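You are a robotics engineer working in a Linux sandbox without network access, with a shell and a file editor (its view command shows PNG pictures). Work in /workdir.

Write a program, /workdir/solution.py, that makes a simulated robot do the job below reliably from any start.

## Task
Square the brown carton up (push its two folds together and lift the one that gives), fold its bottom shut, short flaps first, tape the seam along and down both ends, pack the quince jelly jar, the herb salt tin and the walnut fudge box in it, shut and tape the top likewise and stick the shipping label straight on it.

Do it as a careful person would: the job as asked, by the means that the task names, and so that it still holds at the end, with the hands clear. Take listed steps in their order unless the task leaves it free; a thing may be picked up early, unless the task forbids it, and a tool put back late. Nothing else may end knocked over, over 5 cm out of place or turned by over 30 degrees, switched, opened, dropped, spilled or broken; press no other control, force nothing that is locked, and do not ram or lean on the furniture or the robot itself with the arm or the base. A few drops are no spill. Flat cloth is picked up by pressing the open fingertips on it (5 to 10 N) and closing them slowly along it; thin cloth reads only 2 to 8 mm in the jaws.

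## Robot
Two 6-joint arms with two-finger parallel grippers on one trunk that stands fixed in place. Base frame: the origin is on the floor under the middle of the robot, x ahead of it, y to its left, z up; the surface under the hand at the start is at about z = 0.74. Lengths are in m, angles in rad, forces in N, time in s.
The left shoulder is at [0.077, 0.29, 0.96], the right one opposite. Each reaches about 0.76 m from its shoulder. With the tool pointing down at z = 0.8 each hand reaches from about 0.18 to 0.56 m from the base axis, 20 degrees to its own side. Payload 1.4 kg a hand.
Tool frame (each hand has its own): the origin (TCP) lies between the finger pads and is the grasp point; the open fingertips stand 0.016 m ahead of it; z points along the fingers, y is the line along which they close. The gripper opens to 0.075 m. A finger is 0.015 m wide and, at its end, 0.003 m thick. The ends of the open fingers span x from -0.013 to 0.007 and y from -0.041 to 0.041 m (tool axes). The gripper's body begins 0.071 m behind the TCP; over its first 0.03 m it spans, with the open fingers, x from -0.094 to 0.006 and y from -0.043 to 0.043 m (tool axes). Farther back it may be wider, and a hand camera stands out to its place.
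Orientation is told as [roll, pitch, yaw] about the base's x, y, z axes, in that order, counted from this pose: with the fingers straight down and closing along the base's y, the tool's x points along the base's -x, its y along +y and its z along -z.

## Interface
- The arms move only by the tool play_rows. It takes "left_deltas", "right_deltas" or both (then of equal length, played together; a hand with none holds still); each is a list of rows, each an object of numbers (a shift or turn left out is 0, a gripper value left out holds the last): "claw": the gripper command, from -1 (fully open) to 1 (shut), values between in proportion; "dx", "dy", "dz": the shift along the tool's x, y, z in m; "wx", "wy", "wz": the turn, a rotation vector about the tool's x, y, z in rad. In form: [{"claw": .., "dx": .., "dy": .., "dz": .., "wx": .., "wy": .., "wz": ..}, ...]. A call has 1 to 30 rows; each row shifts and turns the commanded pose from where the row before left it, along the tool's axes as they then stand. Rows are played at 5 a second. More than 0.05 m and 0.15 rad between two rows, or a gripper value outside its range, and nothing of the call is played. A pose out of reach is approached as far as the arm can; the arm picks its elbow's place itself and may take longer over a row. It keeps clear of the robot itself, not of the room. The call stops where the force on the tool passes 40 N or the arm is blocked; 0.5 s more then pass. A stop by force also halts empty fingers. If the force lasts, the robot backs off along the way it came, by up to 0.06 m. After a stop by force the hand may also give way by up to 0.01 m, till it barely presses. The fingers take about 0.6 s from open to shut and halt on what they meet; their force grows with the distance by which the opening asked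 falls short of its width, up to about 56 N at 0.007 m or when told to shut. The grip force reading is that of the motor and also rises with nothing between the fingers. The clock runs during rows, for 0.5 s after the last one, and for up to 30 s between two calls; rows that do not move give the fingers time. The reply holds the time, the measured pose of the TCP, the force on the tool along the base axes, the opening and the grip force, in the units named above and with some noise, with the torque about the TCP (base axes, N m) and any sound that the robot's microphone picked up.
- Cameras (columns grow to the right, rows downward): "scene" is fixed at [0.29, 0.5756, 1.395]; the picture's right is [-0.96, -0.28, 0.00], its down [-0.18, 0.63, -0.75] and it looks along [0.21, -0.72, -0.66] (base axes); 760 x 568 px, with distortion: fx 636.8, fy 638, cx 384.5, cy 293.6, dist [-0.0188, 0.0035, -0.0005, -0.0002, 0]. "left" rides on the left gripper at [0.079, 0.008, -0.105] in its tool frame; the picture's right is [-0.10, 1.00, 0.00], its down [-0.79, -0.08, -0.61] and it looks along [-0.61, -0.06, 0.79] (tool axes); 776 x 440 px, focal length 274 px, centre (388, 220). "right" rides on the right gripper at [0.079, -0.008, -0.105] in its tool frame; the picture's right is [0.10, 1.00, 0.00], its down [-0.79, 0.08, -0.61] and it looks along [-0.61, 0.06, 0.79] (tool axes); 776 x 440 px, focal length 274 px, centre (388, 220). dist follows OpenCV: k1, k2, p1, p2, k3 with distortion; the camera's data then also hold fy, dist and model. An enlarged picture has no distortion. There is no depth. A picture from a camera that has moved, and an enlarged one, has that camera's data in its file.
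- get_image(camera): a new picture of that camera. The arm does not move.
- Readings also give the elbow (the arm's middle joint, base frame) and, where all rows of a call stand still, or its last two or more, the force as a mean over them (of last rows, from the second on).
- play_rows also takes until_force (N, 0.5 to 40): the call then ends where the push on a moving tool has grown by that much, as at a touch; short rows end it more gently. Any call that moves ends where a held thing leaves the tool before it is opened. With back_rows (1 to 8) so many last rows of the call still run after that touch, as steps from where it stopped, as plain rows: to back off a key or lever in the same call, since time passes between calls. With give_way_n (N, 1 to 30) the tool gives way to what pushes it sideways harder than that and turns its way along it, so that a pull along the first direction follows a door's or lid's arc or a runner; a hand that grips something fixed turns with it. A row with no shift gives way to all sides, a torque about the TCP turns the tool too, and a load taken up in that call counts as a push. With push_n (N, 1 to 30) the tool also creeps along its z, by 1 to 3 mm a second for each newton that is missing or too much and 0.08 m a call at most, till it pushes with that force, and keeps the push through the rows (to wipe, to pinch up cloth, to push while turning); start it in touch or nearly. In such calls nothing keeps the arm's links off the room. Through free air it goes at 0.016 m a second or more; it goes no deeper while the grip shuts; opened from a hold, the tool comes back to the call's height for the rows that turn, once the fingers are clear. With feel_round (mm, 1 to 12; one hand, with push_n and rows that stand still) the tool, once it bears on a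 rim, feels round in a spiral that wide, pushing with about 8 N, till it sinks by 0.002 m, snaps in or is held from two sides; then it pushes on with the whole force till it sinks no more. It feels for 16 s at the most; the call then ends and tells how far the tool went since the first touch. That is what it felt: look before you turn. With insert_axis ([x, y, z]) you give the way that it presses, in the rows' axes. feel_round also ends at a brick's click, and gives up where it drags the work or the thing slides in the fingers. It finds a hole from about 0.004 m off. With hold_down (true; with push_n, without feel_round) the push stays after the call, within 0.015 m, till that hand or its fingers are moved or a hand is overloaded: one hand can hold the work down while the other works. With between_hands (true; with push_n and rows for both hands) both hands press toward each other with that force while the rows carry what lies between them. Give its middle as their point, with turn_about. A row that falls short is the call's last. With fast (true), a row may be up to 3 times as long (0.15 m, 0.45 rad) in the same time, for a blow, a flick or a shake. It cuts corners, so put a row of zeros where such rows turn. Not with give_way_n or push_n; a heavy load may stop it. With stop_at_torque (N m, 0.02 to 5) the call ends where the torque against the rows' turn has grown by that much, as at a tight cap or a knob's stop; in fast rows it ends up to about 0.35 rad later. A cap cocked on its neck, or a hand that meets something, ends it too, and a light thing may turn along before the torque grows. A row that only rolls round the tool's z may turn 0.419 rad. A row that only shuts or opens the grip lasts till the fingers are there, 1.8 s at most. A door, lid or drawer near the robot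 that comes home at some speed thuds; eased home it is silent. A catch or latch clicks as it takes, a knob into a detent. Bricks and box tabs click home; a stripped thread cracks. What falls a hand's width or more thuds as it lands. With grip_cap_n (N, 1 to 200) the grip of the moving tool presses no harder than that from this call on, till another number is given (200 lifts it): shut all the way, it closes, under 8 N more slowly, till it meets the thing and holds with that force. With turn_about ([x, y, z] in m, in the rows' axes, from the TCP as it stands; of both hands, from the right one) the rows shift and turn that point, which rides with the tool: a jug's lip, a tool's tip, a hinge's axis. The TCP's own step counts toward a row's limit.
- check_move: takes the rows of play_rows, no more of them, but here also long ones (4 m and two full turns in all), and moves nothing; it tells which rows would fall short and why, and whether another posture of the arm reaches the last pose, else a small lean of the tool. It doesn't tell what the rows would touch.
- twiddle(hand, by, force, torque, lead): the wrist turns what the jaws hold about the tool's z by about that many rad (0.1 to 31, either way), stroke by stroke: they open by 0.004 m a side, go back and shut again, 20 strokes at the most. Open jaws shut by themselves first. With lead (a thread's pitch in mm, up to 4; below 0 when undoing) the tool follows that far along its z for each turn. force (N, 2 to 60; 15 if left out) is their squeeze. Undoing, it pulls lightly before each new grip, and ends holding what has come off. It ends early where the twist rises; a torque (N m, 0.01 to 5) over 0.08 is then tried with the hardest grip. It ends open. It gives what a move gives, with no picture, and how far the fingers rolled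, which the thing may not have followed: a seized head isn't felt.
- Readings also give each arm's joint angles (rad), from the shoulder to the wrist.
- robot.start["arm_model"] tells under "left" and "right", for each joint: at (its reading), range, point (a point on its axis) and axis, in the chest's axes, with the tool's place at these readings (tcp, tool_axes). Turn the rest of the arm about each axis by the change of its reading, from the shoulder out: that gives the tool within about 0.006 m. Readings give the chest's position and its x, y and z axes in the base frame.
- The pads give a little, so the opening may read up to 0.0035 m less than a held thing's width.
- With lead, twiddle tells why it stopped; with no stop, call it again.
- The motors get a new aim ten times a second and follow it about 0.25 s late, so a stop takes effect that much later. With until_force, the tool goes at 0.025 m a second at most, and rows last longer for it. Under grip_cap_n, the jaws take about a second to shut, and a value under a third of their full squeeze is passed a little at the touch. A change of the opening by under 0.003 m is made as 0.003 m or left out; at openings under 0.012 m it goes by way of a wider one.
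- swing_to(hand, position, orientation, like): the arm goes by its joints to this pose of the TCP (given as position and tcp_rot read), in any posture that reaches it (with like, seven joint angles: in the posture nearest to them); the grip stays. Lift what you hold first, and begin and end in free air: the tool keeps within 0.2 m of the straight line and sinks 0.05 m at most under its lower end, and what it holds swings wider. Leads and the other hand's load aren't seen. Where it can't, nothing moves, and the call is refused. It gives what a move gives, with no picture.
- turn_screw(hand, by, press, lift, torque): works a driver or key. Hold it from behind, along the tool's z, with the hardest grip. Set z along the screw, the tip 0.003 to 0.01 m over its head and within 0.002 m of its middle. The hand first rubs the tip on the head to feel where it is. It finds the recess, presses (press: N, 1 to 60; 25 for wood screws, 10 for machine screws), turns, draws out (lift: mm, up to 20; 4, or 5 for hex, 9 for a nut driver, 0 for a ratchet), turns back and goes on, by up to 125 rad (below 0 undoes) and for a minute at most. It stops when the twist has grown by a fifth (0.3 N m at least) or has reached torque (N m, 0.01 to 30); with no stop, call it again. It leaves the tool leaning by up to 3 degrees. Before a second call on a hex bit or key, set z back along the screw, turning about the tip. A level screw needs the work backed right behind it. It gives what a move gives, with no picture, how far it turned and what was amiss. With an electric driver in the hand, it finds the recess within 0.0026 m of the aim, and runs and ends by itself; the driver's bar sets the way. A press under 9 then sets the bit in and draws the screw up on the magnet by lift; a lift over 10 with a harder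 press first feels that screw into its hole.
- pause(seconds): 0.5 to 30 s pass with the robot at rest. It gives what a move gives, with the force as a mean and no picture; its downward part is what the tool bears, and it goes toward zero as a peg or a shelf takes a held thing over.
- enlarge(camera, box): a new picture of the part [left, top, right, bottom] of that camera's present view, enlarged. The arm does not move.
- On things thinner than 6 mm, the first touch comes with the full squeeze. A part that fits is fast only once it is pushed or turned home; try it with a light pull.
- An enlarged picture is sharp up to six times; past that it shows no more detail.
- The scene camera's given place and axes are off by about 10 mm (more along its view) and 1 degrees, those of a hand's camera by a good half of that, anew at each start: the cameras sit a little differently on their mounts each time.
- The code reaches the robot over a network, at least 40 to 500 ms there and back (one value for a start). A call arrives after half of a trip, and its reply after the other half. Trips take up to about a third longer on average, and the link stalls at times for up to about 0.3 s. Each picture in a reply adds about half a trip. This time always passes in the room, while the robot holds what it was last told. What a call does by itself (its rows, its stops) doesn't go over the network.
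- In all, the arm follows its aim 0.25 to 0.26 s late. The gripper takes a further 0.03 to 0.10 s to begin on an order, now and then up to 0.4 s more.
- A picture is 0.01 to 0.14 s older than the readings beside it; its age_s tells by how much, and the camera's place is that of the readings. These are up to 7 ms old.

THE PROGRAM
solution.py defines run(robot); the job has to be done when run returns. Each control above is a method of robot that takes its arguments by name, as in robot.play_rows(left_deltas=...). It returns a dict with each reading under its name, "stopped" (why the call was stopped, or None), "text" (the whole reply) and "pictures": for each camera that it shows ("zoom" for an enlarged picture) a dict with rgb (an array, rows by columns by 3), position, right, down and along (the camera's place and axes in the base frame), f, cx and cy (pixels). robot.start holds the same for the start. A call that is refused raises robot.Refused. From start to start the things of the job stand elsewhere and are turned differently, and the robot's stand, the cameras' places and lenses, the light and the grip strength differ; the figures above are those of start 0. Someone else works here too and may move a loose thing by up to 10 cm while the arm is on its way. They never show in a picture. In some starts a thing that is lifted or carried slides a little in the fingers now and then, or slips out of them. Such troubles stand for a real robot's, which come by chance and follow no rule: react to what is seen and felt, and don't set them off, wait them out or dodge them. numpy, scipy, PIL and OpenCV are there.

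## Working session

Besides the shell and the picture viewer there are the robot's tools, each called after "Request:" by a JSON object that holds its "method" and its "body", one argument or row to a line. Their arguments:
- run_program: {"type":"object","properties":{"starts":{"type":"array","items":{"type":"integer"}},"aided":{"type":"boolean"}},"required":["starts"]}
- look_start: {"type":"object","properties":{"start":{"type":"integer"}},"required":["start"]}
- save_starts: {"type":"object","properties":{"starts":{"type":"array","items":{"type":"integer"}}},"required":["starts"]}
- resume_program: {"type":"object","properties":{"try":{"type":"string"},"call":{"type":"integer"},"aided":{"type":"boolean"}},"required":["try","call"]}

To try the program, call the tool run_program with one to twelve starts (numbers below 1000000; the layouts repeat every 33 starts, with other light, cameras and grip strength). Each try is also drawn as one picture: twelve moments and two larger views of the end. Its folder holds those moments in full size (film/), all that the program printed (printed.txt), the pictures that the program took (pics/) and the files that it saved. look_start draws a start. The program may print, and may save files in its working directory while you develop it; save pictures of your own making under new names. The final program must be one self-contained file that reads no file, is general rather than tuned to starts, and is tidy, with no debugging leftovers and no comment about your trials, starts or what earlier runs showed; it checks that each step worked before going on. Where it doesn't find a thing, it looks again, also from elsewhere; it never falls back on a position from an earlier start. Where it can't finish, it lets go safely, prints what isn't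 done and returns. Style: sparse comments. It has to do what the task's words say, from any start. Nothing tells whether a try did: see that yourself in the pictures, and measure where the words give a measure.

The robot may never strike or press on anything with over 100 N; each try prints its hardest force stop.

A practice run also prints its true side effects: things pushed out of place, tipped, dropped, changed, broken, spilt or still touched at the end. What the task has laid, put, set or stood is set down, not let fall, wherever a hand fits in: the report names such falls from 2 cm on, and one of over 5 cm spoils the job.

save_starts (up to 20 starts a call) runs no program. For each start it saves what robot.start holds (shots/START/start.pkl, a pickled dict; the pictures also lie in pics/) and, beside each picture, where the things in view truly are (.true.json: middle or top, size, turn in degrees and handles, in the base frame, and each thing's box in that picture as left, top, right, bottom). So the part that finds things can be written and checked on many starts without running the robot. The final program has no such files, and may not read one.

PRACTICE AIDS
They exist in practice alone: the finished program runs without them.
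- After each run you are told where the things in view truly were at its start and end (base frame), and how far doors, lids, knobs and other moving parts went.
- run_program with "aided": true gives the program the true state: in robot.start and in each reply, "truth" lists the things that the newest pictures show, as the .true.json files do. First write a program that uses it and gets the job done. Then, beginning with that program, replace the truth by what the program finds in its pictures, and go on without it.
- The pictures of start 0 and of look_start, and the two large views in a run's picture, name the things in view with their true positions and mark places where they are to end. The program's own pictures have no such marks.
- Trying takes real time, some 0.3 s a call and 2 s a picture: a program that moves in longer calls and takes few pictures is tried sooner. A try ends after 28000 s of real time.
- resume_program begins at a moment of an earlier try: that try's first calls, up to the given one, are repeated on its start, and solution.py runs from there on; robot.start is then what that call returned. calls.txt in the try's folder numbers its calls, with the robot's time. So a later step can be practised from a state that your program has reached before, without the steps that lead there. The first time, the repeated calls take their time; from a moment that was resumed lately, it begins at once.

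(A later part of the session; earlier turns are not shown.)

```bash
cd /workdir && cat src/g_seeing.py src/m_job.py
```

```text
# ---------------------------------------------------------------- seeing the things

# Weights on a view's colours under which each kind of surface stands out from the table by about 1.
CARDBOARD, LIT_CARDBOARD = (0, 3, .5), (0, 1.5, 1.2)
PURPLE, GOLD, GREEN, RED, LIGHT, DARK = (0, -1.5, 0), (-.5, 1.5, 1), (-2.5, .3, 0), (1, -1, 0), (0, -.5, 1), (0, 0, -1)
FLAT = rad(2)


def plate(T, lo, hi, z):
    return box(T, [*lo, z - 1e-4], [*hi, z])


def disc(T, radius, z):
    return cylinder(T, radius, z - 1e-4, z)


def flat_carton(x):
    panels = Carton(planar(*x), FLAT).panels()
    return [([plate(T, lo[:2], hi[:2], lo[2]) for name, T, lo, hi in panels if np.ravel(name)[0] in ('left', 'back')],
             LIT_CARDBOARD)]


def appearance(name):
    """The model of a loose thing, by its x, y and yaw."""
    def model(x):
        T = planar(*x)
        if name == 'box':
            return [(list(solids_of(name, T).values()), PURPLE)]
        if name == 'jar':
            return [([disc(T, .0235, .073)], GOLD)]
        if name == 'tin':
            return [([disc(T, .0265, .059)], (0, 0, 1.3)), ([cylinder(T, .0255, 0, .04)], GREEN)]
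        if name == 'gun':
            return [([box(T, [-.149, -.027, .014], [-.026, -.007, .044]), disc(T @ shift([.037, .008, 0]), .0365, .053)], RED)]
        return [([plate(T, -LABEL / 2, LABEL / 2, LABEL_HEIGHT)], LIGHT)]
    return model


SYMMETRY = {'box': np.pi, 'jar': 0, 'tin': 0, 'gun': 2 * np.pi, 'label': np.pi}


def find(views, name, middle, radius):
    """Looks for a thing all over a disc. Returns its x, y and yaw, and the share of its outline that is there."""
    model, step = appearance(name), 0.008
    yaws = np.arange(0, SYMMETRY[name] + 1e-6, rad(8 if name == 'gun' else 15))
    x = scan(views, model, [(*middle, yaw) for yaw in yaws], radius, step)[0]
    return fit(views, model, x, (.02, .02, .2 if SYMMETRY[name] else 1e-6))[:2]


def find_flat(views):
    """The flat carton's x, y and yaw; the slots between its flaps tell which way round it lies."""
    def sheet(x):
        return [([plate(planar(*x), [-.177, -.125], [.177, .125], .01)], CARDBOARD)]

    def slot_darkness(x):
        P = np.stack(np.meshgrid(np.arange(.02, .06, .002), np.arange(.065, .11, .005), [.011]), -1)[:, :, 0]
        light = np.array([view.read(view.colour[..., 2], apply(planar(*x), P * [1, end, 1])).mean(0)
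                          for view in views for end in ENDS.values()])
        return np.nansum(np.median(light, 1) - light.min(1))

    x, score = scan(views[::2], sheet, [(.45, -.17, yaw) for yaw in rad(np.arange(0, 180, 8))], 0.3, 0.016)
    need(score > 0.3, 'the flat carton is not to be seen')
    x = fit(views, sheet, x, (.03, .03, .2), (.02, .012))[0]
    ways = [np.r_[x[:2] - rz(yaw)[:2, 0] * SHORT / 2, yaw] for yaw in (x[2], x[2] - np.pi)]
    return fit(views, flat_carton, max(ways, key=slot_darkness), (.03, .03, .2))[0]


def fit_carton(views, c, radius):
    """Fits the carton's place and folds. Returns it, the share of its outline that is there, and the error left."""
    middle, flat = c.middle(), c.angle == FLAT
    loose = [(name, end) for name in CREASE for end in ENDS if not flat and c.flaps.get((name, end)) != np.pi / 2]
    stiff = flat or len(loose) < 8
    spread = [.02, .02, .15, 1e-4 if flat else .02 if stiff else .15, *(.2 if end == 'bottom' else .06 for _, end in loose)]

    def shaped(x):
        return c.but(planar(*x[:3], 0) @ shift(-middle * [1, 1, 0]) @ c.frame, c.angle + x[3] * (not flat),
                     {key: c.flaps.get(key, 0) + bend for key, bend in zip(loose, x[4:])})

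    def model(x):
        s = shaped(x)
        return flat_carton([*s.frame[:2, 3], heading(s.frame[:3, 0])]) if flat else [(list(s.solids().values()), CARDBOARD)]

    x = np.r_[middle[:2], np.zeros(len(spread) - 2)]
    if radius:
        x = scan(views, model, [x + turn * np.eye(len(x))[2] for turn in rad(np.arange(-24, 25, 8))], radius, 0.01)[0]
    x, share, errors = fit(views, model, x, spread, (.02, .012, .008, .005, .004))
    return shaped(x), share, np.linalg.norm(errors[:4] * [1, 1, .1, .07])


def short_of_flap(view, C, tip):
    """How far the flat carton's upper flap begins beyond a fingertip, along the carton's y."""
    eye, tip = apply(inv(C), [view.eye, tip])
    level = eye + (tip - eye) * (eye[2] - 0.0095) / (eye[2] - tip[2])
    offsets = np.arange(-160, 141) / 4000
    P = apply(C, level + np.stack(np.meshgrid(np.arange(-.04, -.009, .002), offsets, [0]), -1)[:, :, 0])
    light, tan = (np.ma.masked_invalid(view.read(view.tinted(tint), P)).mean(1).filled(np.nan)
                  for tint in ((0, 0, 1), CARDBOARD))
    line = np.minimum(np.roll(light, 8), np.roll(light, -8)) - light
    score = line + np.roll(line, 30) + np.roll(tan, 18) - np.roll(tan, 42)
    return offsets[45 + np.nan_to_num(score[45:-10], nan=-9).argmax()]


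def plan_view(views, things):
    """Cells on the table's plane, and how much lighter than the table each mostly looks (nan at known things)."""
    cells = np.stack(np.meshgrid(np.arange(10, 90) / 100, np.arange(-100, 55) / 100, [TABLE]), -1)[:, :, 0]
    known = [solid for solids in things.values() for solid in solids.values()]
    away = np.min([distance(solid, cells + EZ * z) for solid in known for z in (.005, .03)], 0)
    beside = np.min([distance(solid, cells) for solid in things['carton'].values()], 0) < 0.06
    layers = []
    for camera in {view.camera for view in views}:
        light = np.array([np.where(pierces(known, view.eye, cells.reshape(-1, 3) - view.eye).reshape(away.shape),
                                   np.nan, view.read(view.tinted((0, 1, 1), 1.5), cells, 0))
                          for view in views if view.camera == camera])
        layers += list(light - np.nanmedian(light[:, beside & (away > 0.02)]))
    return cells, np.where(away > 0.025, np.ma.median(np.ma.masked_invalid(layers), 0).filled(np.nan), np.nan)


def map_table(views, things, middle):
    """A frame on the table's right front corner (x to the back), its width, and boxes round unknown things on it."""
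    cells, light = plan_view(views, things)
    along, deep = np.meshgrid(np.arange(-100, 101) / 100, np.arange(-35, 36) / 100)

    def turned(yaw):
        P = apply(planar(*middle, yaw), np.stack([deep, along, 0 * deep], -1))
        return map_coordinates(light, (P - cells[0, 0])[..., 1::-1].transpose(2, 0, 1) * 100, order=1, cval=np.nan)

    def edge(F):
        step = np.nansum(np.clip(F[:-2] - F[2:], -0.25, 0.25), 1)
        return step.max(), step.argmax() + 1

    yaw = max(rad(np.arange(-60, 60, 1.0)), key=lambda yaw: edge(turned(yaw)[:30, 50:150])[0])
    F = turned(yaw)
    front = edge(F[:30, 50:150])[1]
    right, left = (1 - edge(side[:70])[1] / 100 for side in (F[front:].T, F[front:].T[::-1]))
    table, others = planar(*middle, yaw) @ shift([deep[front, 0], -right, 0]), {}
    P = apply(inv(table), cells)
    on = (P[..., 0] > 0.03) & (P[..., 1] > 0.03) & (P[..., 1] < right + left - 0.03) & (cells[..., 0] > 0.2)
    odd = cv2.morphologyEx(np.uint8(on & ((light > 0.6) | (light < -0.45))), cv2.MORPH_OPEN, np.ones((5, 5)))
    count, patches = cv2.connectedComponents(odd)
    for k in range(1, count):
        lo, hi = P[patches == k].min(0), P[patches == k].max(0)
        others[k] = box(table, lo, hi + EZ * min((hi - lo).max() / 2, 0.2))
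    return table, right + left, others
# ---------------------------------------------------------------- the job

VISITS = (('right', [.3, .8, -.8]), ('left', [.3, -.8, -.7]), ('right', [.6, .2, -1]))


class Job(Rig):
    """The arms, and what is known of the things on the table."""

    def __init__(self, robot):
        super().__init__(robot)
        self.places, self.carton, self.outcomes = {}, None, ()
        self.table = self.width = self.home = self.label = None

    def survey(self):
        views, angles, scenes = look_around(self)
        flat = calibrate(self, views, angles)
        self.believe(Carton(planar(*flat), FLAT))
        parts = flat_carton(flat)
        for name, middle in (('gun', (.42, -.48)), *((name, (.47, .1)) for name in (*GOODS, 'label'))):
            x = find(views[::2], name, middle, 0.28)[0]
            x = fit(views, appearance(name), x, (.01, .01, .1), (.005, .003))[0]
            self.note(name, planar(*x))
            parts += appearance(name)(x)
        self.scene_fix = align_scene(scenes, parts, self.carton.middle())
        self.table, self.width, self.things['others'] = map_table(views, self.things, self.carton.middle()[:2])

    def on_table(self, P):
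        """How far the points lie inside the table's edges."""
        x, y, _ = np.moveaxis(apply(inv(self.table), P), -1, 0)
        return np.minimum(x, np.minimum(y, self.width - y))

    def room(self, P, without=()):
        """How far the points lie from all things."""
        return np.min([distance(solid, P) for name, solid in self.solids(None, without).items() if name != 'table'], 0)

    def believe(self, carton):
        self.carton, self.things['carton'] = carton, carton.solids()

    def note(self, name, T):
        if name == 'label' and T[0, 0] < 0:
            T = T @ pose(rz(np.pi))
        self.places[name], self.things[name] = T, solids_of(name, T)

    def glance(self, around):
        """Views of the points from the scene camera, and from each hand that happens to have them in sight."""
        views = [self.view('scene', around)]
        for hand, arm in self.arms.items():
            Y = apply(inv(arm.now() @ arm.mount @ arm.lens), around)
            if (np.abs(Y[:, :2]) < Y[:, 2:] * [1.3, .75]).all(1).mean() > 0.3:
                views.append(self.view(hand))
        return views

    def visit(self, hand, target, direction, distance):
        """A view of the target from a free hand, which then goes back; none if it cannot get there."""
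        back = self[hand].aim
        if self[hand].push.any() or len(self[hand].load):
            return []
        try:
            self.travel(**{hand: view_pose(self, hand, target, direction, distance)})
        except Failed:
            return []
        view = self.view(hand)
        self.travel(**{hand: back})
        return [view]

    def see(self, name, hand, closely=False):
        """Finds a loose thing again, first where it was, then all round and from other sides."""
        T = self.places[name]
        x, middle = np.r_[T[:2, 3], heading(T[:3, 0])], T[:3, 3] + EZ * 0.04
        views = self.visit(hand, middle, [.4, 0, -1], 0.22) if closely else [self.view(hand)]
        found, share = fit(views, appearance(name), x, (.02, .02, .2 if SYMMETRY[name] else 1e-6))[:2]
        for radius, side in ((.12, None), (.15, 0), (.25, .5), (.25, -.5)):
            if share > 0.5:
                break
            views += [self.view('scene', middle + shell([-radius] * 3, [radius] * 3, 1))] if side is None else \
                self.visit(hand, middle, [.4, side, -1], 0.36)
            found, share = find(views, name, x[:2], radius)
        need(share > 0.35, f'the {name} is not to be seen')
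        self.note(name, planar(*found[:2], x[2] + (wrap(found[2] - x[2], SYMMETRY[name]) if SYMMETRY[name] else 0)))
        return self.places[name]

    def see_carton(self, *guesses):
        """Finds the carton in one of the guessed states; looks from other sides as long as it is in doubt."""
        P, middle = guesses[0].points(), guesses[0].middle()
        views = self.glance(middle + (P - middle) * 1.7)
        for hand, direction in (*VISITS, (None, None)):
            fits = [fit_carton(views, c, 0) for c in guesses]
            if len(fits) > 1 or fits[0][1] < 0.55:
                fits += [fit_carton(views, c, 0.13) for c in guesses]
            carton, share, error = max(fits, key=lambda found: found[1])
            self.debug_fit(views, guesses, 0, carton, share, error)
            if share > 0.4:
                self.believe(carton)
            if not hand or (share > 0.5 and error < 0.003):
                break
            views += self.visit(hand, carton.middle() if share > 0.4 else middle, direction, 0.36)
        need(share > 0.4, 'the carton is not to be seen as it should stand')
        return carton

    def expect(self, *outcomes):
        """Notes how the carton may come out of what the hands are about to do."""
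        self.outcomes = outcomes

    def review(self):
        """Looks how the carton has come out."""
        self.believe(self.outcomes[0])
        self.see_carton(*self.outcomes)

    def confirm(self, within=0.008):
        """Makes sure that the carton is still where the hands were sent."""
        before = self.carton.frame
        need((np.array(gap(self.see_carton(self.carton).frame, before)) < [within, 0.08]).all(), 'the carton has moved')
        return self.carton


def let_be(rig):
    """Sets down what is held, lets go of the carton and draws the hands back."""
    rig.things['carton'] = {(k, name): solid for k, c in enumerate([rig.carton, *rig.outcomes])
                            for name, solid in c.solids().items()}
    for hand, arm in rig.arms.items():
        if arm.lost_load():
            name, H = arm.held
            G = arm.now() @ inv(H)
            rig.note(name, planar(*G[:2, 3], heading(G[:3, 0])))
            arm.carry()
    for hand in sorted(HANDS, key=lambda hand: rig[hand].held is not None):
        arm = rig[hand]
        with suppress(Failed):
            rig.press(**{hand: 0 * EZ})
            if not arm.held:
                let_go(rig, hand, min(OPEN, arm.width + 0.025 * (arm.jaws < 0.001 < arm.width)))
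            rig.move(**{hand: raised(arm.aim, .05) if arm.held else raised(arm.aim, .01) @ shift(-EZ * .05)}, step=.02)
        with suppress(Failed):
            if arm.held:
                put_down(rig, hand, rig.places[arm.held[0]])
            rig.travel(**{hand: REST[hand]})


def persist(rig, action, done=None, tries=3):
    """Repeats an action till its aim is seen to be reached, or it runs through; a hitch means a fresh start."""
    reason = 'it does not come out as it should'
    for _ in range(tries):
        if done and done(rig.carton):
            return
        try:
            rig.expect()
            action(rig)
            if not done:
                return
        except Failed as hitch:
            reason = str(hitch)
            rig.debug('HITCH ' + reason)
            let_be(rig)
            rig.see_carton(rig.carton, *rig.outcomes)
    need(done and done(rig.carton), reason)


def lay_flat_open(rig):
    flat = flat_goal(rig)
    sliding = sum(gap(flat, rig.carton.frame)) > 0.001
    make_room(rig, flat, sliding)
    if sliding:
        slide_flat(rig, flat)
    open_up(rig)


def square(rig):
    def next_step(rig):
        c = rig.carton
        if abs(c.frame[2, 1]) > 0.7:
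            square_up(rig)
        elif c.angle > rad(33):
            stand_up(rig)
            rig.mark('stood')
        else:
            lay_flat_open(rig)
            rig.mark('half')

    persist(rig, next_step, lambda c: abs(c.frame[2, 1]) > 0.7 and rad(84.5) < c.angle < rad(99), 12)


def shut(rig):
    def bent(*flaps):
        return lambda c: min(c.flaps.get(flap, 0) for flap in flaps) > rad(30 if len(flaps) == 1 else 60)

    persist(rig, shift_carton, lambda c: at_spot(c) or bent(FRONT)(c))
    persist(rig, fold_short_flaps, bent(*SHORTS))
    rig.mark('short%d' % rig.carton.upright())
    persist(rig, shift_carton, at_spot)
    persist(rig, bend_front_flap, bent(FRONT))
    persist(rig, bend_back_flap, bent(BACK))


def seal(rig):
    try:
        persist(rig, tape)
    except Failed:
        if not (min(rig.carton.flaps.get(flap, 0) for flap in (FRONT, BACK)) > rad(85) and taped(rig)):
            raise


def pack(rig):
    persist(rig, shift_carton, at_spot)
    for name in STOWAGE:
        persist(rig, lambda rig: stow(rig, name), lambda c: name not in rig.places, 4)


def label(rig):
    persist(rig, stick_label)
    check_label(rig)


def finish(rig):
    persist(rig, return_gun, lambda c: (np.array(gap(rig.places['gun'], rig.home)) < [0.03, 0.3]).all())
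    rig.travel(**REST)


STEPS = [('look round', lambda rig: rig.survey()),
         ('lay the tape gun ready', lambda rig: persist(rig, stage_gun)),
         ('square the carton up', square),
         ('fold the bottom shut', shut),
         ('tape the bottom', seal),
         ('turn the carton over', lambda rig: persist(rig, turn_over, Carton.upright, 5)),
         ('pack the goods', pack),
         ('fold the top shut', shut),
         ('tape the top', seal),
         ('stick the label on', label),
         ('put the tape gun back', finish)]


def run(robot):
    rig = Job(robot)
    for k, (_, step) in enumerate(STEPS):
        try:
            step(rig)
        except Exception as trouble:
            left = [name for name, _ in STEPS[k:]]
            with suppress(Exception):
                let_be(rig)
                finish(rig)
                left.pop()
            print(f'Stopped, since {trouble}. Not done: {", ".join(left) or "nothing"}.')
            return
    print('The carton is packed, taped and labelled.')
```

```bash
cd /workdir && cat src/h_carton.py
```

```text
# ---------------------------------------------------------------- squaring up and moving the carton

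SPOT = {False: (0.445, -0.185, rad(135)), True: (0.467, -0.19, rad(135))}
TURNED = (0.425, -0.18, rad(112))
PAD = np.array([.003, -OPEN / 2, .011])
EDGE = EY * (CREASE['front'] + FLAP)
SPLAY = rad(-18)
MOVABLE = ('carton', 'gun', *GOODS)


def beyond_tips(width):
    points = hand_points(width)
    return points[points[:, 2] < -0.01]


def touch_options(point, R, *turns):
    options, cost = variants(R, *turns)
    return pose(options, -options @ point), cost


def on_fold(angle, out=0.0, up=0.0):
    """Where a pad lies on the right wall, next to the fold that gives, in the carton's frame."""
    lean = rad(np.interp(angle, [50, 100], [40, 22]))
    W = Carton(np.eye(4), rad(angle)).wall('right')[0]
    point = apply(W, [np.interp(angle, [15, 50], [.1415, .1285]), -.072, -CARD]) + [out, 0, up]
    return pose(axes([-np.sin(lean), 0, -np.cos(lean)], -EY), point)


def on_strip(y, z):
    return shift([.022, y, z])


def plan_opening(rig, C):
    """How the left hand pins the lower flap and the right one lifts the fold, and the merit of that."""
    solids = rig.solids(without=MOVABLE)
    pins, cost = touch_options(TIP, axes([.4, .62, -1], -EX), (EX, 7), ([0, .85, .53], 30), (EZ, 12))
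    stages = [(C @ on_strip(*p), solids) for p in ((-.117, .004), (-.145, .03))]
    stages.append((stages[0][0], TRUNK, C[:3, :3] @ [0, 2, -8]))
    k, merit = best_of('left', pins, stages, beyond_tips(0), 0, cost, 0.012)
    if merit < 0.1:
        return None, None, merit
    solids.update(arm_solids('left', stages[0][0] @ pins[k], 0))
    pads, cost = touch_options(PAD, np.eye(3), (EY, 55), (EZ, 14), (EX, 7))
    stages = [(C @ on_fold(*p), solids) for p in ((2, .01, .035), (2, .014), (18,), (50,), (48, .02, .04), (103,))]
    j, other = best_of('right', pads, stages, beyond_tips(OPEN), 0, cost, 0.012)
    return pins[k], pads[j], min(merit, other)


def plan_slide(rig, C, D):
    """The two hands' poses against the flat carton's folds, in its frame, and their merit."""
    holds, merit = {}, 1
    for hand, x, ways in (('left', -.111, [axes([.35, 0, -1], -EX)]),
                          ('right', .256, [axes(-EZ, EX), axes([.5, 0, -1], -EY)])):
        options, cost = touch_options(TIP, ways, (EY, 15), (EX, 45), (EZ, 20))
        stages = [(T @ shift([x + SIDE[hand] * .008, 0, up]), rig.solids(without=MOVABLE, flat=Carton(T, FLAT).solids()))
                  for T, up in ((C, .04), (C, 0), (D, 0))]
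        k, own = best_of(hand, options, stages, beyond_tips(0), 0, cost, 0.015)
        holds[hand], merit = shift([x, 0, .002]) @ options[k], min(merit, own)
    return holds, merit


def flat_goal(rig):
    """The nearest place for the flat carton at which it can be opened and stood up."""
    C = rig.carton.frame
    x, y, turn = grid(np.arange(-2, 5) * .025, np.arange(-4, 2) * .03, rad([-20, -10, 0, 10, 20]))
    costs = np.hypot(np.hypot(x, y), turn * 0.25) * 3
    rim = shell([-.11, -.127, .005], [.255, .127, .005], .03)
    best = (0.1, None)
    for k in np.argsort(costs):
        D = shift([x[k], y[k], 0]) @ C @ shift(EX * .07) @ pose(rz(turn[k])) @ shift(-EX * .07)
        worth = 0.6 if costs[k] else 1
        if best[0] >= min(worth - costs[k], 0.35):
            break
        if costs[k] and (rig.on_table(apply(D, [[.022, -.14, 0], [.26, -.072, 0]])).min() < 0.005 or
                         rig.room(apply(D, rim), MOVABLE).min() < 0.02):
            continue
        merit = plan_opening(rig, D)[2]
        if merit > best[0]:
            merit = min(merit, plan_standing(rig, Carton(D, rad(45)))[0], plan_slide(rig, C, D)[1] if costs[k] else 1)
        best = max(best, (min(merit, worth) - costs[k], D), key=lambda pair: pair[0])
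    need(best[1] is not None, 'the flat carton lies out of reach')
    return best[1]


def slide_flat(rig, D):
    C = rig.carton.frame
    holds, merit = plan_slide(rig, C, D)
    need(merit > 0.1, 'the flat carton cannot be slid')

    def both(T, out=0.0, up=0.0):
        return {hand: T @ shift([SIDE[hand] * out, 0, up]) @ holds[hand] for hand in HANDS}

    def squeeze(T, force, down):
        return {hand: T[:3, :3] @ [-SIDE[hand] * force, 0, -down] for hand in HANDS}

    rig.travel(**both(C, .01, .04), jaws=dict.fromkeys(HANDS, 0))
    C = rig.confirm(0.015).frame
    rig.settle(*HANDS)
    rig.expect(Carton(D, FLAT))
    rig.move(**both(C, .01), step=.015, pushes=squeeze(C, 0, 1.5))
    rig.move(**both(C), step=.005, pushes=squeeze(C, 3.5, 1.5))
    rig.move(**both(D), step=.01, turn=.03, pushes=squeeze(D, 3.5, 1.5))
    rig.move(**both(D, .01), step=.01, pushes=squeeze(D, 0, 0))
    rig.move(**both(D, .01, .05))
    rig.review()


def pin_flap(rig, C, pin):
    """Sets the left fingertips on the strip of the lower flap that the upper one leaves bare."""
    y = -.124
    for _ in range(6):
        rig.move(left=C @ on_strip(y - .008, .02) @ pin, pushes={'left': 0 * EZ}, step=.015)
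        rig.move(left=C @ on_strip(y, .004) @ pin, step=.005)
        rig.press(left=C[:3, :3] @ [0, .7, -3])
        miss = short_of_flap(rig.view('left'), C, apply(rig['left'].now(), FINGER_ENDS.mean(0))) - 0.005
        rig.debug(f'pin {y:.4f} {miss:.4f}')
        if abs(miss) < 0.0016:
            break
        y += np.clip(miss, -.01, .01)
    need(abs(miss) < 0.0016, 'the lower flap cannot be pinned')
    rig.press(left=C[:3, :3] @ [0, 2, -8])


def open_up(rig):
    """Pins the lower flap, pushes the right fold toward the left one and lifts it till the walls give."""
    c = rig.carton
    pin, pad, merit = plan_opening(rig, c.frame)
    need(merit > 0.1, 'the flat carton lies out of reach')
    rig['right'].point = PAD
    rig.travel(left=c.frame @ on_strip(-.145, .035) @ pin, right=c.frame @ on_fold(2, .01, .035) @ pad,
               jaws={'left': 0, 'right': OPEN})
    C = rig.confirm(0.015).frame
    pin_flap(rig, C, pin)
    rig.expect(Carton(C, rad(45)), Carton(C, FLAT), Carton(C, rad(22)))
    rig.move(right=C @ on_fold(2, .016, .015) @ pad, step=.01)
    rig.settle('right')
    rig.move(right=C @ on_fold(2, .014) @ pad, step=.01, pushes={'right': -EZ})
    rig.move(right=C @ on_fold(2, .002) @ pad, step=.005, pushes={'right': C[:3, :3] @ [-3, -.4, -1]})
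    rig.debug('touch')
    rig.move(right=[C @ on_fold(t) @ pad for t in np.linspace(3, 20, 12)], step=.008, turn=.1,
             pushes={'right': C[:3, :3] @ [-4, -.4, 1]})
    rig.debug('20')
    rig.move(right=[C @ on_fold(t) @ pad for t in np.linspace(22, 103, 48)], step=.02, turn=.1,
             pushes={'right': C[:3, :3] @ [-1.5, -.4, 0]})
    rig.debug('opened')
    rig.move(right=[C @ on_fold(*p) @ pad for p in (*((t, .004) for t in np.linspace(95, 48, 7)), (48, .02, .05))],
             step=.025, pushes={'right': 0 * EZ})
    rig.debug('eased')
    rig.press(left=0 * EZ)
    rig.move(left=C @ on_strip(-.155, .04) @ pin)
    rig.debug('unpinned')
    rig['right'].point = TIP
    rig.believe(rig.outcomes[0])
    rig.travel(left=REST['left'])
    rig.review()


def slanted(slant, side):
    """The tool's axes with the jaws astride a flap, coming in over its free edge at a slant."""
    z = np.c_[np.sin(rad(slant)), -np.cos(rad(slant)), 0 * slant]
    y = side[:, None] * EZ
    return np.stack([np.cross(y, z), y, z], -1)


def pinches(slants, places, depth):
    """Ways to take a flap by its faces, in the flap's frame, with the slant and the place of each."""
    slant, place, side = grid(slants, places, (-1, 1))
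    tips = np.c_[place, 0 * place + FLAP - depth, 0 * place]
    return pose(slanted(slant, side), tips) @ shift(-TIP), slant, place


def pinched(rig, *hands):
    need(min(rig[hand].width for hand in hands) > 0.0008, 'a flap is not between the fingers')


def tilted(E, degrees):
    """The carton's frame when it is tilted about the far edge of its lowest flap, which lies at E."""
    return E @ pose(rx(-rad(degrees))) @ shift(-EDGE)


def astride(F, degrees, aside):
    """A flap's frame, tipped outward about its free edge and shifted to its outer side."""
    return F @ shift(EY * FLAP) @ pose(rx(-rad(degrees))) @ shift([0, -FLAP, -aside])


def rising(c, lift):
    """The states of the half-open carton on its way from lying to standing at the work spot."""
    goal = standing(*SPOT[False], c.angle)
    first, last = c.frame @ shift(EDGE), goal.frame @ shift(EDGE) @ pose(rx(np.pi / 2))
    way = [(0, 34, 0), (.05, 38, .6), (.25, 45, 1), (.5, 52, 1), (.75, 62, 1), (1, 72, .5), (1, 72, 0), (1, 90, 0)]
    return [c.but(tilted(raised(between(first, last, t), up * lift), tilt), flaps={BACK: SPLAY if up else SPLAY / 2})
            for t, tilt, up in way]


def before_flap(c, pitch):
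    return shift(EZ * .015 - c.frame[:3, 1] * .035) @ astride(c.flap(*BACK), pitch, .022)


def plan_standing(rig, c):
    """The merit of the right hand's best hold on the upper long flap, that hold, its pitch, and the carton's way."""
    holds, slant, place = pinches(range(-56, 57, 8), (-.06, -.03, 0, .03, .06), 0.035)
    around, best = rig.solids(without=MOVABLE), (-9, None, None, None)
    for lift, pitch in zip(*grid((.03, .06, .09), (40, 52))):
        way, extra = rising(c, lift), lift + 0.005 * pitch - 0.23
        stages = [(T, {**around, **s.solids([BACK])})
                  for T, s in ((before_flap(c, pitch), c), *((s.flap(*BACK), s) for s in way))]
        k, merit = best_of('right', holds, stages, hand_points(.02), 0, abs(place) * 2 + abs(slant) * .002, 0.012)
        merit = min(merit, rig.room(np.vstack([s.points() for s in way]), MOVABLE).min() / 0.025)
        best = max(best, (merit - extra, holds[k], pitch, way), key=lambda plan: plan[0])
        if merit > 0.7:
            break
    return best


def stand_up(rig):
    """The right hand takes the half-open carton by its upper long flap and stands it bottom up."""
    c = rig.carton
    merit, H, pitch, way = plan_standing(rig, c)
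    need(merit > 0, 'the right hand finds no way to stand the carton up')
    A = astride(c.flap(*BACK), pitch, .022) @ H
    rig.travel(right=before_flap(c, pitch) @ H, jaws={'right': OPEN})
    rig.confirm()
    rig.expect(way[-1], c)
    rig.move(right=A, step=.015)
    skews = np.linspace(pitch, 0, 7)
    widths = 0.035 * np.sin(rad(skews)) + 0.004
    path = [astride(c.but(tilted(c.frame @ shift(EDGE), .7 * (pitch - skew))).flap(*BACK, -rad(.3 * (pitch - skew))),
                    skew, (width - 0.004) / 2) @ H for skew, width in zip(skews, widths)]
    rig.play({'right': [between(A, path[0], .5), path[0], path[0], *path, path[-1], path[-1]]},
             {'right': [widths[0] + .004] * 3 + [*widths[1:-1], 0]})
    pinched(rig, 'right')
    poses = [s.flap(*BACK) @ H for s in way]
    for part in (poses[1:6], poses[6:]):
        rig.move(right=part, step=.022)
    rig.debug('stood')
    rig.grip('right', 0.05, 3)
    rig.move(right=raised(poses[-1], 0.012) @ shift(-EZ * 0.06))
    rig.review()


def square_up(rig, most=152):
    """Both hands take a long flap and push the two sharp folds together, past square, so that it stays square."""
    c, flaps = rig.carton, {'right': BACK, 'left': FRONT}
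    holds, slant, place = pinches(range(-48, 49, 8), (-.06, -.03, 0, .03, .06), 0.035)

    def sheared(angle, up=0.006):
        s = standing(*SPOT[False], rad(angle))
        return s.but(raised(s.frame, up), flaps=dict.fromkeys(flaps.values(), SPLAY))

    states = [c.but(raised(c.frame, 0.006), flaps=dict.fromkeys(flaps.values(), SPLAY)), sheared(95), sheared(most)]
    H = {}
    for hand, flap in flaps.items():
        stages = [(s.flap(*flap) @ shift(EY * out), {**rig.solids(carton=s.solids([flap])),
                                                     **(arm_solids('right', s.flap(*BACK) @ H['right'], .02) if H else {})})
                  for s, out in ((states[0], .04), *((s, 0) for s in states))]
        H[hand] = holds[select(hand, 'square the carton', holds, stages, hand_points(.02),
                               abs(place) * 2 + abs(slant) * .002)]

    def both(states):
        return {hand: [s.flap(*flap) @ H[hand] for s in states] for hand, flap in flaps.items()}

    A = {hand: astride(c.flap(*flap), np.degrees(c.flaps.get(flap, 0) - SPLAY), 0) @ H[hand] for hand, flap in flaps.items()}
    rig.travel(**{hand: T @ shift(-EZ * .055) for hand, T in A.items()}, jaws=dict.fromkeys(HANDS, .06))
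    rig.confirm(0.012)
    rig.expect(standing(*SPOT[False], rad(88)).folded(-6, -6))
    rig.move(**A, step=.02)
    rig.together(both([states[0].but(c.frame)]), jaws=dict.fromkeys(HANDS, 0))
    rig.press(2, left=0 * EZ)
    pinched(rig, *HANDS)
    rig.together(both([states[0], *map(sheared, np.linspace(np.degrees(c.angle) + 10, most, 11))]), .02)
    rig.debug('sheared')
    rig.together(both([*map(sheared, np.linspace(most, 88, 6)), sheared(88, 0)]), .02)
    rig.play({hand: [rig[hand].aim] * 3 for hand in HANDS}, dict.fromkeys(HANDS, .05))
    rig.move(**{hand: raised(rig[hand].aim, .012) @ shift(-EZ * .075) for hand in HANDS})
    rig.review()


def turn_over(rig):
    """Two fingertips lift the carton by its ends and roll it toward its heavy, shut side."""
    c, lid = rig.carton, rig.carton.lid()
    first = lid[2, 2] > 0.5
    pivot = apply(lid, [0, 0, -.075])
    start, end = planar(*pivot[:2], heading(lid[:3, 0]), pivot[2]), planar(*TURNED, .818)
    top = .888 if first else .856
    way = [(0, pivot[2], 0, 0), (.15, (pivot[2] + top) / 2 + .005, 10, 10), (.5, top, 36, 36), (1, top - .015, 65, 65),
           (1, end[2, 3], 65, 90)]
    frames = [between(start, end, t) for t, *_ in way]
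    frames = [raised(P, z - P[2, 3]) for P, (_, z, *_) in zip(frames, way)]
    H = {}
    for hand in HANDS:
        inward = EX * SIDE[hand]
        F = shift(-inward * (LONG / 2 + CARD))
        stages = [(start @ shift(-inward * .02) @ F, rig.solids())]
        for P, (*_, turn, roll) in zip(frames, way):
            T = P @ pose(rx(rad(turn))) @ F
            body = c.but(P @ pose(rx(rad(roll))) @ inv(start) @ c.frame).solids()
            stages += [(T, rig.solids(carton=body)), (T, TRUNK, P[:3, :3] @ inward * 7)]
        hold, merit = choose(hand, stages, lambda R: 0.3 * np.abs(np.arccos(R[..., 2] @ inward) - rad(55)))
        need(merit > 0.1, f'the {hand} hand finds no way to turn the carton over')
        H[hand] = F @ hold

    def both(P, turn, out=0.0):
        return {hand: P @ pose(rx(rad(turn)), -EX * SIDE[hand] * out) @ H[hand] for hand in HANDS}

    def squeeze(P, force, up=0.0):
        return {hand: P[:3, 0] * SIDE[hand] * force + EZ * up for hand in HANDS}

    rig.travel(**both(start, 0, .02), jaws=dict.fromkeys(HANDS, 0))
    rig.confirm()
    on_side, shut = (c.but(end @ pose(rx(rad(roll))) @ inv(start) @ c.frame) for roll in (90 * first, 0))
    rig.expect(standing(*TURNED, upright=True), on_side.resting(), shut.resting())
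    rig.move(**both(start, 0, .004), step=.01)
    rig.settle(*HANDS)
    rig.move(**both(start, 0), step=.005, pushes=squeeze(start, 7))
    for P, (*_, turn, roll) in zip(frames[1:], way[1:]):
        rig.together(both(P, turn), .015, .09, pushes=squeeze(P, 7, .6 * (roll < 90)))
        rig.debug(f'turn {roll}')
    rig.press(**squeeze(end, 0))
    rig.move(**both(end, 65, .03), step=.012)
    rig.things['carton'] = {**rig.outcomes[0].solids(), 'side': box(end, [-.11, -.11, -.1], [.11, .11, .075])}
    rig.travel(**REST)
    rig.review()


def at_spot(c):
    x, y, yaw = SPOT[c.upright()]
    off = c.middle()[:2] - [x, y]
    return off[0] > -0.012 and np.hypot(*off) < 0.025 and abs(wrap(heading(c.frame[:3, 0]) - yaw)) < rad(6)


def shift_carton(rig):
    """The right hand slides the open carton to the work spot by an upright flap."""
    c = rig.carton
    goal = c.but(standing(*SPOT[c.upright()], c.angle, c.upright()).frame)
    holds, slant, place = pinches(range(-48, 49, 8), (-.04, -.02, 0, .02, .04), .03)
    rig.travel(left=REST['left'])
    stages = [(raised(s.flap(*BACK), up), rig.solids('right', carton=s.solids([BACK])))
              for s in (c, goal) for up in (0, .04)]
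    H = holds[select('right', 'slide the carton', holds, stages, hand_points(.04), abs(slant) * .003 + abs(place) * 3)]
    A, B = c.flap(*BACK) @ H, goal.flap(*BACK) @ H
    rig.travel(right=raised(A, 0.045), jaws={'right': 0.05})
    rig.confirm(0.012)
    rig.expect(goal)
    rig.move(right=A, step=0.02)
    rig.settle('right')
    rig.grip('right', [.03, .015, .005, 0], 5)
    pinched(rig, 'right')
    rig.move(right=[raised(between(A, B, t), 0.003) for t in (.2, .8)] + [B], step=0.015, turn=0.07)
    rig.settle('right')
    rig.grip('right', 0.04, 4)
    rig.move(right=raised(B, 0.045))
    rig.review()
```

```bash
cd /workdir && cat src/i_shut.py src/j_pack.py
```

```text
# ---------------------------------------------------------------- shutting an end

def fold_short_flaps(rig):
    """Each hand bends a short flap in with the pad of a finger, both at once so that the carton stays put."""
    c, flaps, width = rig.carton, dict(zip(HANDS, SHORTS)), 0.04
    most = {'left': 124 if c.upright() else 140, 'right': 140}  # the left flap must not be bent onto the tin
    slant, tilt, side = grid(range(-48, 49, 8), range(0, 61, 6), (-1, 1))
    R = rx(-rad(tilt)) @ slanted(slant, side)
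    pads = np.c_[0 * side + 0.003, -side * width / 2, 0 * side + 0.014]
    options = pose(R) @ shift(-pads)
    points = hand_points(width)
    points = points[points[:, 2] < -0.012]
    creases = {hand: c.flap(*flaps[hand], 0) for hand in HANDS}
    F = {hand: pose(axes(creases[other_of(hand)][:3, 3] - T[:3, 3], T[:3, 0]), T[:3, 3])
         for hand, T in creases.items()}

    def spot(hand, part, out=0.0, up=0.0):
        return F[hand] @ shift(rx(rad(most[hand]) * part) @ [0, 0.055 + up, -CARD / 2 - out])

    def bent(part):
        return c.but(flaps={flaps[hand]: rad(most[hand]) * part for hand in HANDS})

    H = {}
    for hand in HANDS * 2:
        other = other_of(hand)
        stages = [(spot(hand, *way), {**rig.solids(carton=bent(way[0]).solids([flaps[hand]])),
                                      **(arm_solids(other, spot(other, *way) @ H[other], width) if H else {})})
                  for way in ((0, .025, .03), (0,), (.3,), (.6,), (.92,))]
        k = select(hand, 'fold a short flap', options, stages, points, abs(slant) * .003 + abs(tilt - 15) * .006, .015)
        H[hand], rig[hand].point = options[k], pads[k]

    def follow(parts, force, step, *off):
        pushes = {hand: F[hand][:3, :3] @ rx(rad(most[hand]) * parts[-1]) @ EZ * force for hand in HANDS}
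        rig.move(**{hand: [spot(hand, part, *off) @ H[hand] for part in parts] for hand in HANDS}, step=step,
                 pushes=pushes)

    rig.travel(**{hand: spot(hand, 0, .025, .03) @ H[hand] for hand in HANDS}, jaws=dict.fromkeys(HANDS, width))
    rig.confirm()
    rig.expect(bent(0.58))
    follow([0], 0, .015, .008)
    rig.settle(*HANDS)
    follow([.06], 2.5, .012)
    for first, last in ((.06, .22), (.22, .5), (.5, .75), (.75, 1)):
        follow(np.linspace(first, last, 5), 3.3, .012)
    rig.call('pause', seconds=4)
    rig.debug('bent')
    follow(np.linspace(1, .47, 8), 0, .02)
    rig.move(**{hand: rig[hand].aim @ shift(-EZ * .03) for hand in HANDS})
    for arm in rig.arms.values():
        arm.point = TIP
    rig.review()


def pinch_end(rig, flap, others):
    """The left hand takes an upright long flap by its near end. Returns the hold."""
    c, way = rig.carton, 1 if flap == FRONT else -1
    holds, slant, _ = pinches(way * np.arange(48, 97, 8), -way * np.array([.08, .07]), 0.018)
    stages = [(c.flap(*flap, rad(angle)), {**rig.solids(carton=c.solids([flap, *SHORTS])), **others})
              for angle in (0, 40, 75)] + [(c.flap(*flap, rad(80)), TRUNK, -EZ * 3)]
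    H = holds[select('left', 'bend a long flap', holds, stages, hand_points(0.01), abs(abs(slant) - 80) * .002)]
    A = c.flap(*flap) @ H
    rig.travel(left=A @ shift(-EZ * 0.045), jaws={'left': 0.04})
    rig.confirm()
    rig.expect(c.but(flaps={flap: rad(45), **dict.fromkeys(SHORTS, rad(87))}))
    rig.move(left=A, step=0.015)
    rig.settle('left')
    rig.grip('left', [.02, .01, 0], 4)
    pinched(rig, 'left')
    return H


def bend(rig, flap, H, first, last, down):
    poses = [rig.carton.flap(*flap, rad(angle)) @ H for angle in np.linspace(first, last, 8)]
    rig.move(left=poses, step=0.012, pushes={'left': -EZ * down})


def let_spring(rig, flap, H):
    bend(rig, flap, H, 80, 48, 0)
    rig.grip('left', 0.025, 3)
    rig.move(left=rig['left'].aim @ shift(-EZ * 0.05), step=0.02)
    rig.review()


def bend_front_flap(rig):
    """Bends the first long flap till it stays half shut, while the right hand holds the short ones down."""
    c = rig.carton
    lid = c.lid()
    tilt, aside = grid(range(10, 41, 5), (.025, .035, .045))
    holds = pose(rx(-rad(tilt)) @ axes(-EZ, EY), np.c_[0 * tilt, aside, 0 * tilt - 0.03]) @ shift(-TIP)
    stages = [(lid @ shift([0, .015, .07]), rig.solids(carton=c.folded(0, -15, 80).solids())),
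              *((lid, rig.solids(carton=c.folded(angle, -15).solids(SHORTS))) for angle in (0, 40, 75))]
    hold = lid @ holds[select('right', 'hold the short flaps', holds, stages, hand_points(OPEN), tilt * .002)]
    H = pinch_end(rig, FRONT, arm_solids('right', hold, OPEN))
    rig.travel(right=raised(hold, 0.02) @ shift(-EZ * 0.05), jaws={'right': OPEN})
    rig.settle('right')
    rig.move(right=[raised(hold, 0.008) @ shift(-EZ * 0.04), hold], step=0.015, pushes={'right': -EZ * 2})
    rig.debug('held')
    bend(rig, FRONT, H, 0, 80, 2)
    rig.debug('rolled')
    rig.move(right=hold @ shift(-EZ * 0.06), pushes={'right': 0 * EZ})
    rig.believe(c.folded(80, 0, 90))
    rig.travel(right=REST['right'])
    let_spring(rig, FRONT, H)


def bend_back_flap(rig):
    H = pinch_end(rig, BACK, {})
    rig.press(left=-EZ * 2.5)
    bend(rig, BACK, H, 0, 80, 2.5)
    rig.call('pause', seconds=4)
    rig.debug('rolled')
    let_spring(rig, BACK, H)


def hold_shut(rig, others):
    """The left hand presses both long flaps down with its open fingertips, and stays clear of the other solids."""
    shut, point = rig.carton.folded(90, 90, 90), np.array([.005, 0, .016])
    lid = shut.lid()
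    tilt, along = grid(range(30, 76, 5), (.04, .06, .08))
    holds = pose(ry(rad(tilt)) @ axes(-EZ, EX), along[:, None] * EX) @ shift(-point)
    around = rig.solids(carton=shut.solids([FRONT, BACK, *SHORTS]))
    stages = [(raised(lid, 0.07), rig.solids()), *((lid, {**around, **solids}) for solids in others)]
    H = lid @ holds[select('left', 'hold the flaps down', holds, stages, hand_points(.03), tilt * .004 + along * 2, .02)]
    rig['left'].point = point
    rig.travel(left=raised(H, 0.08), jaws={'left': OPEN})
    rig.confirm()
    rig.expect(shut, shut.folded(48, 48, 87))
    rig.move(left=raised(H, 0.05))
    rig.settle('left')
    angles, radius = rad(np.r_[np.linspace(40, 90, 14), 90, 90]), 0.058
    widths = np.minimum(OPEN, SHORT + CARD - 2 * radius * np.sin(angles) + CARD * np.cos(angles))
    pushes = -EZ * np.interp(np.arange(16), [-1, 3, 8, 15], [0, 5, 8, 11])[:, None]
    rig.play({'left': [raised(H, radius * np.cos(angle)) for angle in angles]}, {'left': widths}, {'left': pushes})
    rig.believe(shut)
    return rig.see_carton(shut)
# ---------------------------------------------------------------- loose things

# For each: its width in the jaws, their opening, their squeeze, its weight and its centre of mass.
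GRIPS = {'box': (.05, OPEN, 12, 1.2, (0, 0, .018)), 'jar': (.054, OPEN, 25, 2.2, (0, 0, .037)),
         'tin': (.052, OPEN, 20, 1.2, (0, 0, .03)), 'gun': (.022, .055, 200, 4.5, (.02, 0, .029))}
# For each good: its place on the carton's floor, its lean toward the middle, the tool's pitch, and the grip's place.
STOWAGE = {'box': ((0, -.038), -20, -5, .01), 'jar': ((0, .034), 12, 10, 0), 'tin': ((.067, .03), 12, 5, 0)}
FLOOR = 2 * CARD + 0.0005


def over(rig, name, G):
    return [(raised(G, up), rig.solids(None, [name])) for up in (0, .06)]


def pick_up(rig, hand, name, holds, cost=0.0):
    """Takes a thing with the best of the holds and lifts it a little. Returns the hold as it came out."""
    arm, (width, jaws, squeeze, weight, centre) = rig[hand], GRIPS[name]
    for _ in range(5):
        before = rig.places[name]
        roll = np.abs(ik(hand, before @ holds)[0][:, 5]) * 0.05
        H = holds[select(hand, f'take the {name}', holds, over(rig, name, before), hand_points(jaws), cost + roll)]
        rig.travel(**{hand: raised(before @ H, 0.065)}, jaws={hand: jaws})
        G = rig.see(name, hand)
        if (np.array(gap(G, before)) > [0.02, 0.2]).any():
            continue
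        rig.move(**{hand: [raised(G @ H, 0.045), G @ H]}, step=0.02)
        rig.settle(hand)
        rig.grip(hand, 0, grip_cap_n=squeeze)
        if abs(arm.width - width) < 0.006:
            H = inv(G) @ arm.now()
            arm.carry(apply(inv(H), points_of(name)), weight, apply(inv(H), centre), (name, H))
            del rig.things[name]
            rig.move(**{hand: raised(G @ H, 0.03)}, step=0.02)
            return H
        let_go(rig, hand, jaws)
        rig.move(**{hand: raised(G @ H, 0.065)})
    raise Failed(f'the {name} could not be gripped')


def let_go(rig, hand, width):
    rig[hand].carry()
    rig[hand].point = TIP
    rig.grip(hand, width, 4, grip_cap_n=200)


def put_down(rig, hand, G):
    name, H = rig[hand].held
    rig.travel(**{hand: raised(G @ H, 0.03)})
    rig.move(**{hand: raised(G @ H, 0.004)}, step=0.012)
    rig[hand].carry()
    rig.note(name, G)
    rig.move(**{hand: raised(G @ H, -0.001)}, step=0.005)
    let_go(rig, hand, GRIPS[name][1])
    rig.move(**{hand: raised(G @ H, 0.065)})
    rig.see(name, hand)


def holds_on(name, pitches, along=0.0):
    """The tool's poses on a good, with the fingertips a little under its top, and the pitch of each."""
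    yaw, pitch = grid((0, 180) if name == 'box' else range(0, 360, 15), pitches)
    R = rz(rad(yaw)) @ ry(rad(pitch)) @ axes(-EZ, EX)
    depth = 0.018 if name == 'box' else 0.023
    return pose(R, rz(rad(yaw)) @ EX * along + EZ * (GOODS[name][2] - depth)) @ shift(-TIP), pitch


def move_good(rig, name, spots, cost, suits=lambda G: True):
    """The left hand takes a good to the cheapest free spot that suits."""
    holds, pitch = holds_on(name, range(-55, 16, 10))
    radius, P = np.hypot(*GOODS[name][:2]) / 2, np.c_[spots, np.full(len(spots), TABLE + 0.015)]
    cost = cost + 8 * np.maximum(0, radius + 0.035 - rig.room(P, [name]))
    spots = spots[np.argsort(cost + 99 * (rig.on_table(P) < radius / 2 + 0.02))][:40]
    H = pick_up(rig, 'left', name, holds, np.abs(pitch + 20) * .004)
    turns = pose(rz(rad(np.arange(0, 360, 10))))
    for spot in spots:
        G = planar(*spot, 0)
        crowded = rig.room(apply(G @ turns, points_of(name)), [name]).min(1) < 0.015
        k, merit = best_of('left', turns @ H, over(rig, name, G), hand_points(OPEN), 0,
                           np.abs(ik('left', G @ turns @ H)[0][:, 5]) * 0.1 + crowded, 0.012)
        if merit > 0.5 and not crowded[k] and suits(G @ turns[k]):
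            put_down(rig, 'left', G @ turns[k])
            return
    raise Failed(f'there is no room for the {name}')


def make_room(rig, flat, sliding):
    """Moves the goods that stand where the carton or the left hand will pass."""
    half = Carton(flat, rad(45))
    states = [Carton(flat, FLAT), Carton(flat, rad(105)), *plan_standing(rig, half)[3],
              *(standing(*SPOT[False], rad(angle)) for angle in (45, 90, 140)), standing(*TURNED)]
    hand = [flat @ on_strip(-.145, 0) @ plan_opening(rig, flat)[0]]
    if sliding:
        hand += [T @ shift(-EX * .01) @ plan_slide(rig, rig.carton.frame, flat)[0]['left'] for T in (rig.carton.frame, flat)]
    swept = np.vstack([*(state.points() for state in states), *apply(np.array(hand), hand_points(0))])
    spots = np.c_[tuple(grid(np.arange(.27, .55, .02), np.arange(0, .42, .02)))]
    for name in sorted(GOODS, key=lambda name: -rig.places[name][1, 3]):
        low = swept[swept[:, 2] < TABLE + GOODS[name][2] + 0.03]
        if distance(rig.things[name][''], low).min() < 0.025:
            away = np.linalg.norm(spots[:, None] - low[:, :2], axis=2).min(1) - GOODS[name][0] / 2
            near = np.linalg.norm(spots - rig.places[name][:2, 3], axis=1)
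            move_good(rig, name, spots, near + 10 * np.maximum(0, 0.05 - away))


def stow(rig, name):
    """The right hand sets a good down in the carton, leaning so that the hand stays clear of the walls."""
    (x, y), lean, pitch, along = STOWAGE[name]
    holds = holds_on(name, [pitch], along)[0]

    def in_reach(G):
        return best_of('right', holds, over(rig, name, G), hand_points(OPEN), room=0.012)[1] > 0.6

    if not in_reach(rig.places[name]):
        spots = np.c_[tuple(grid(np.arange(.29, .46, .02), np.arange(-.06, .1, .02)))]
        move_good(rig, name, spots, np.linalg.norm(spots - [.32, -.02], axis=1), in_reach)
    rig.travel(left=REST['left'])
    pick_up(rig, 'right', name, holds)
    lid = rig.see_carton(rig.carton).lid()
    floor = planar(*lid[:2, 3], heading(lid[:3, 0]), TABLE + FLOOR)
    edge = -np.sign(y) * GOODS[name][1] / 2 * EY

    def inside(up, part):
        T = floor @ shift(np.array([x, y * part, up]) + edge) @ pose(rx(rad(lean) * part)) @ shift(-edge)
        return within_reach('right', T @ holds[0])

    way = [inside(*point) for point in ((.205, 0), (.15, 0), (.1, .3), (.06, .75), (.015, 1))]
    rig.travel(right=way[0])
    rig.move(right=way[1:], step=0.025)
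    rig.settle('right')
    rig.move(right=inside(-0.002, 1), step=0.008)
    rig.debug('stowed')
    let_go(rig, 'right', GOODS[name][1] + 0.01)
    del rig.places[name]
    rig.move(right=[inside(0, 1) @ shift(-EZ * 0.03), *way[2:0:-1], inside(0.18, 0)], step=0.025)
    rig.travel(right=REST['right'])
```

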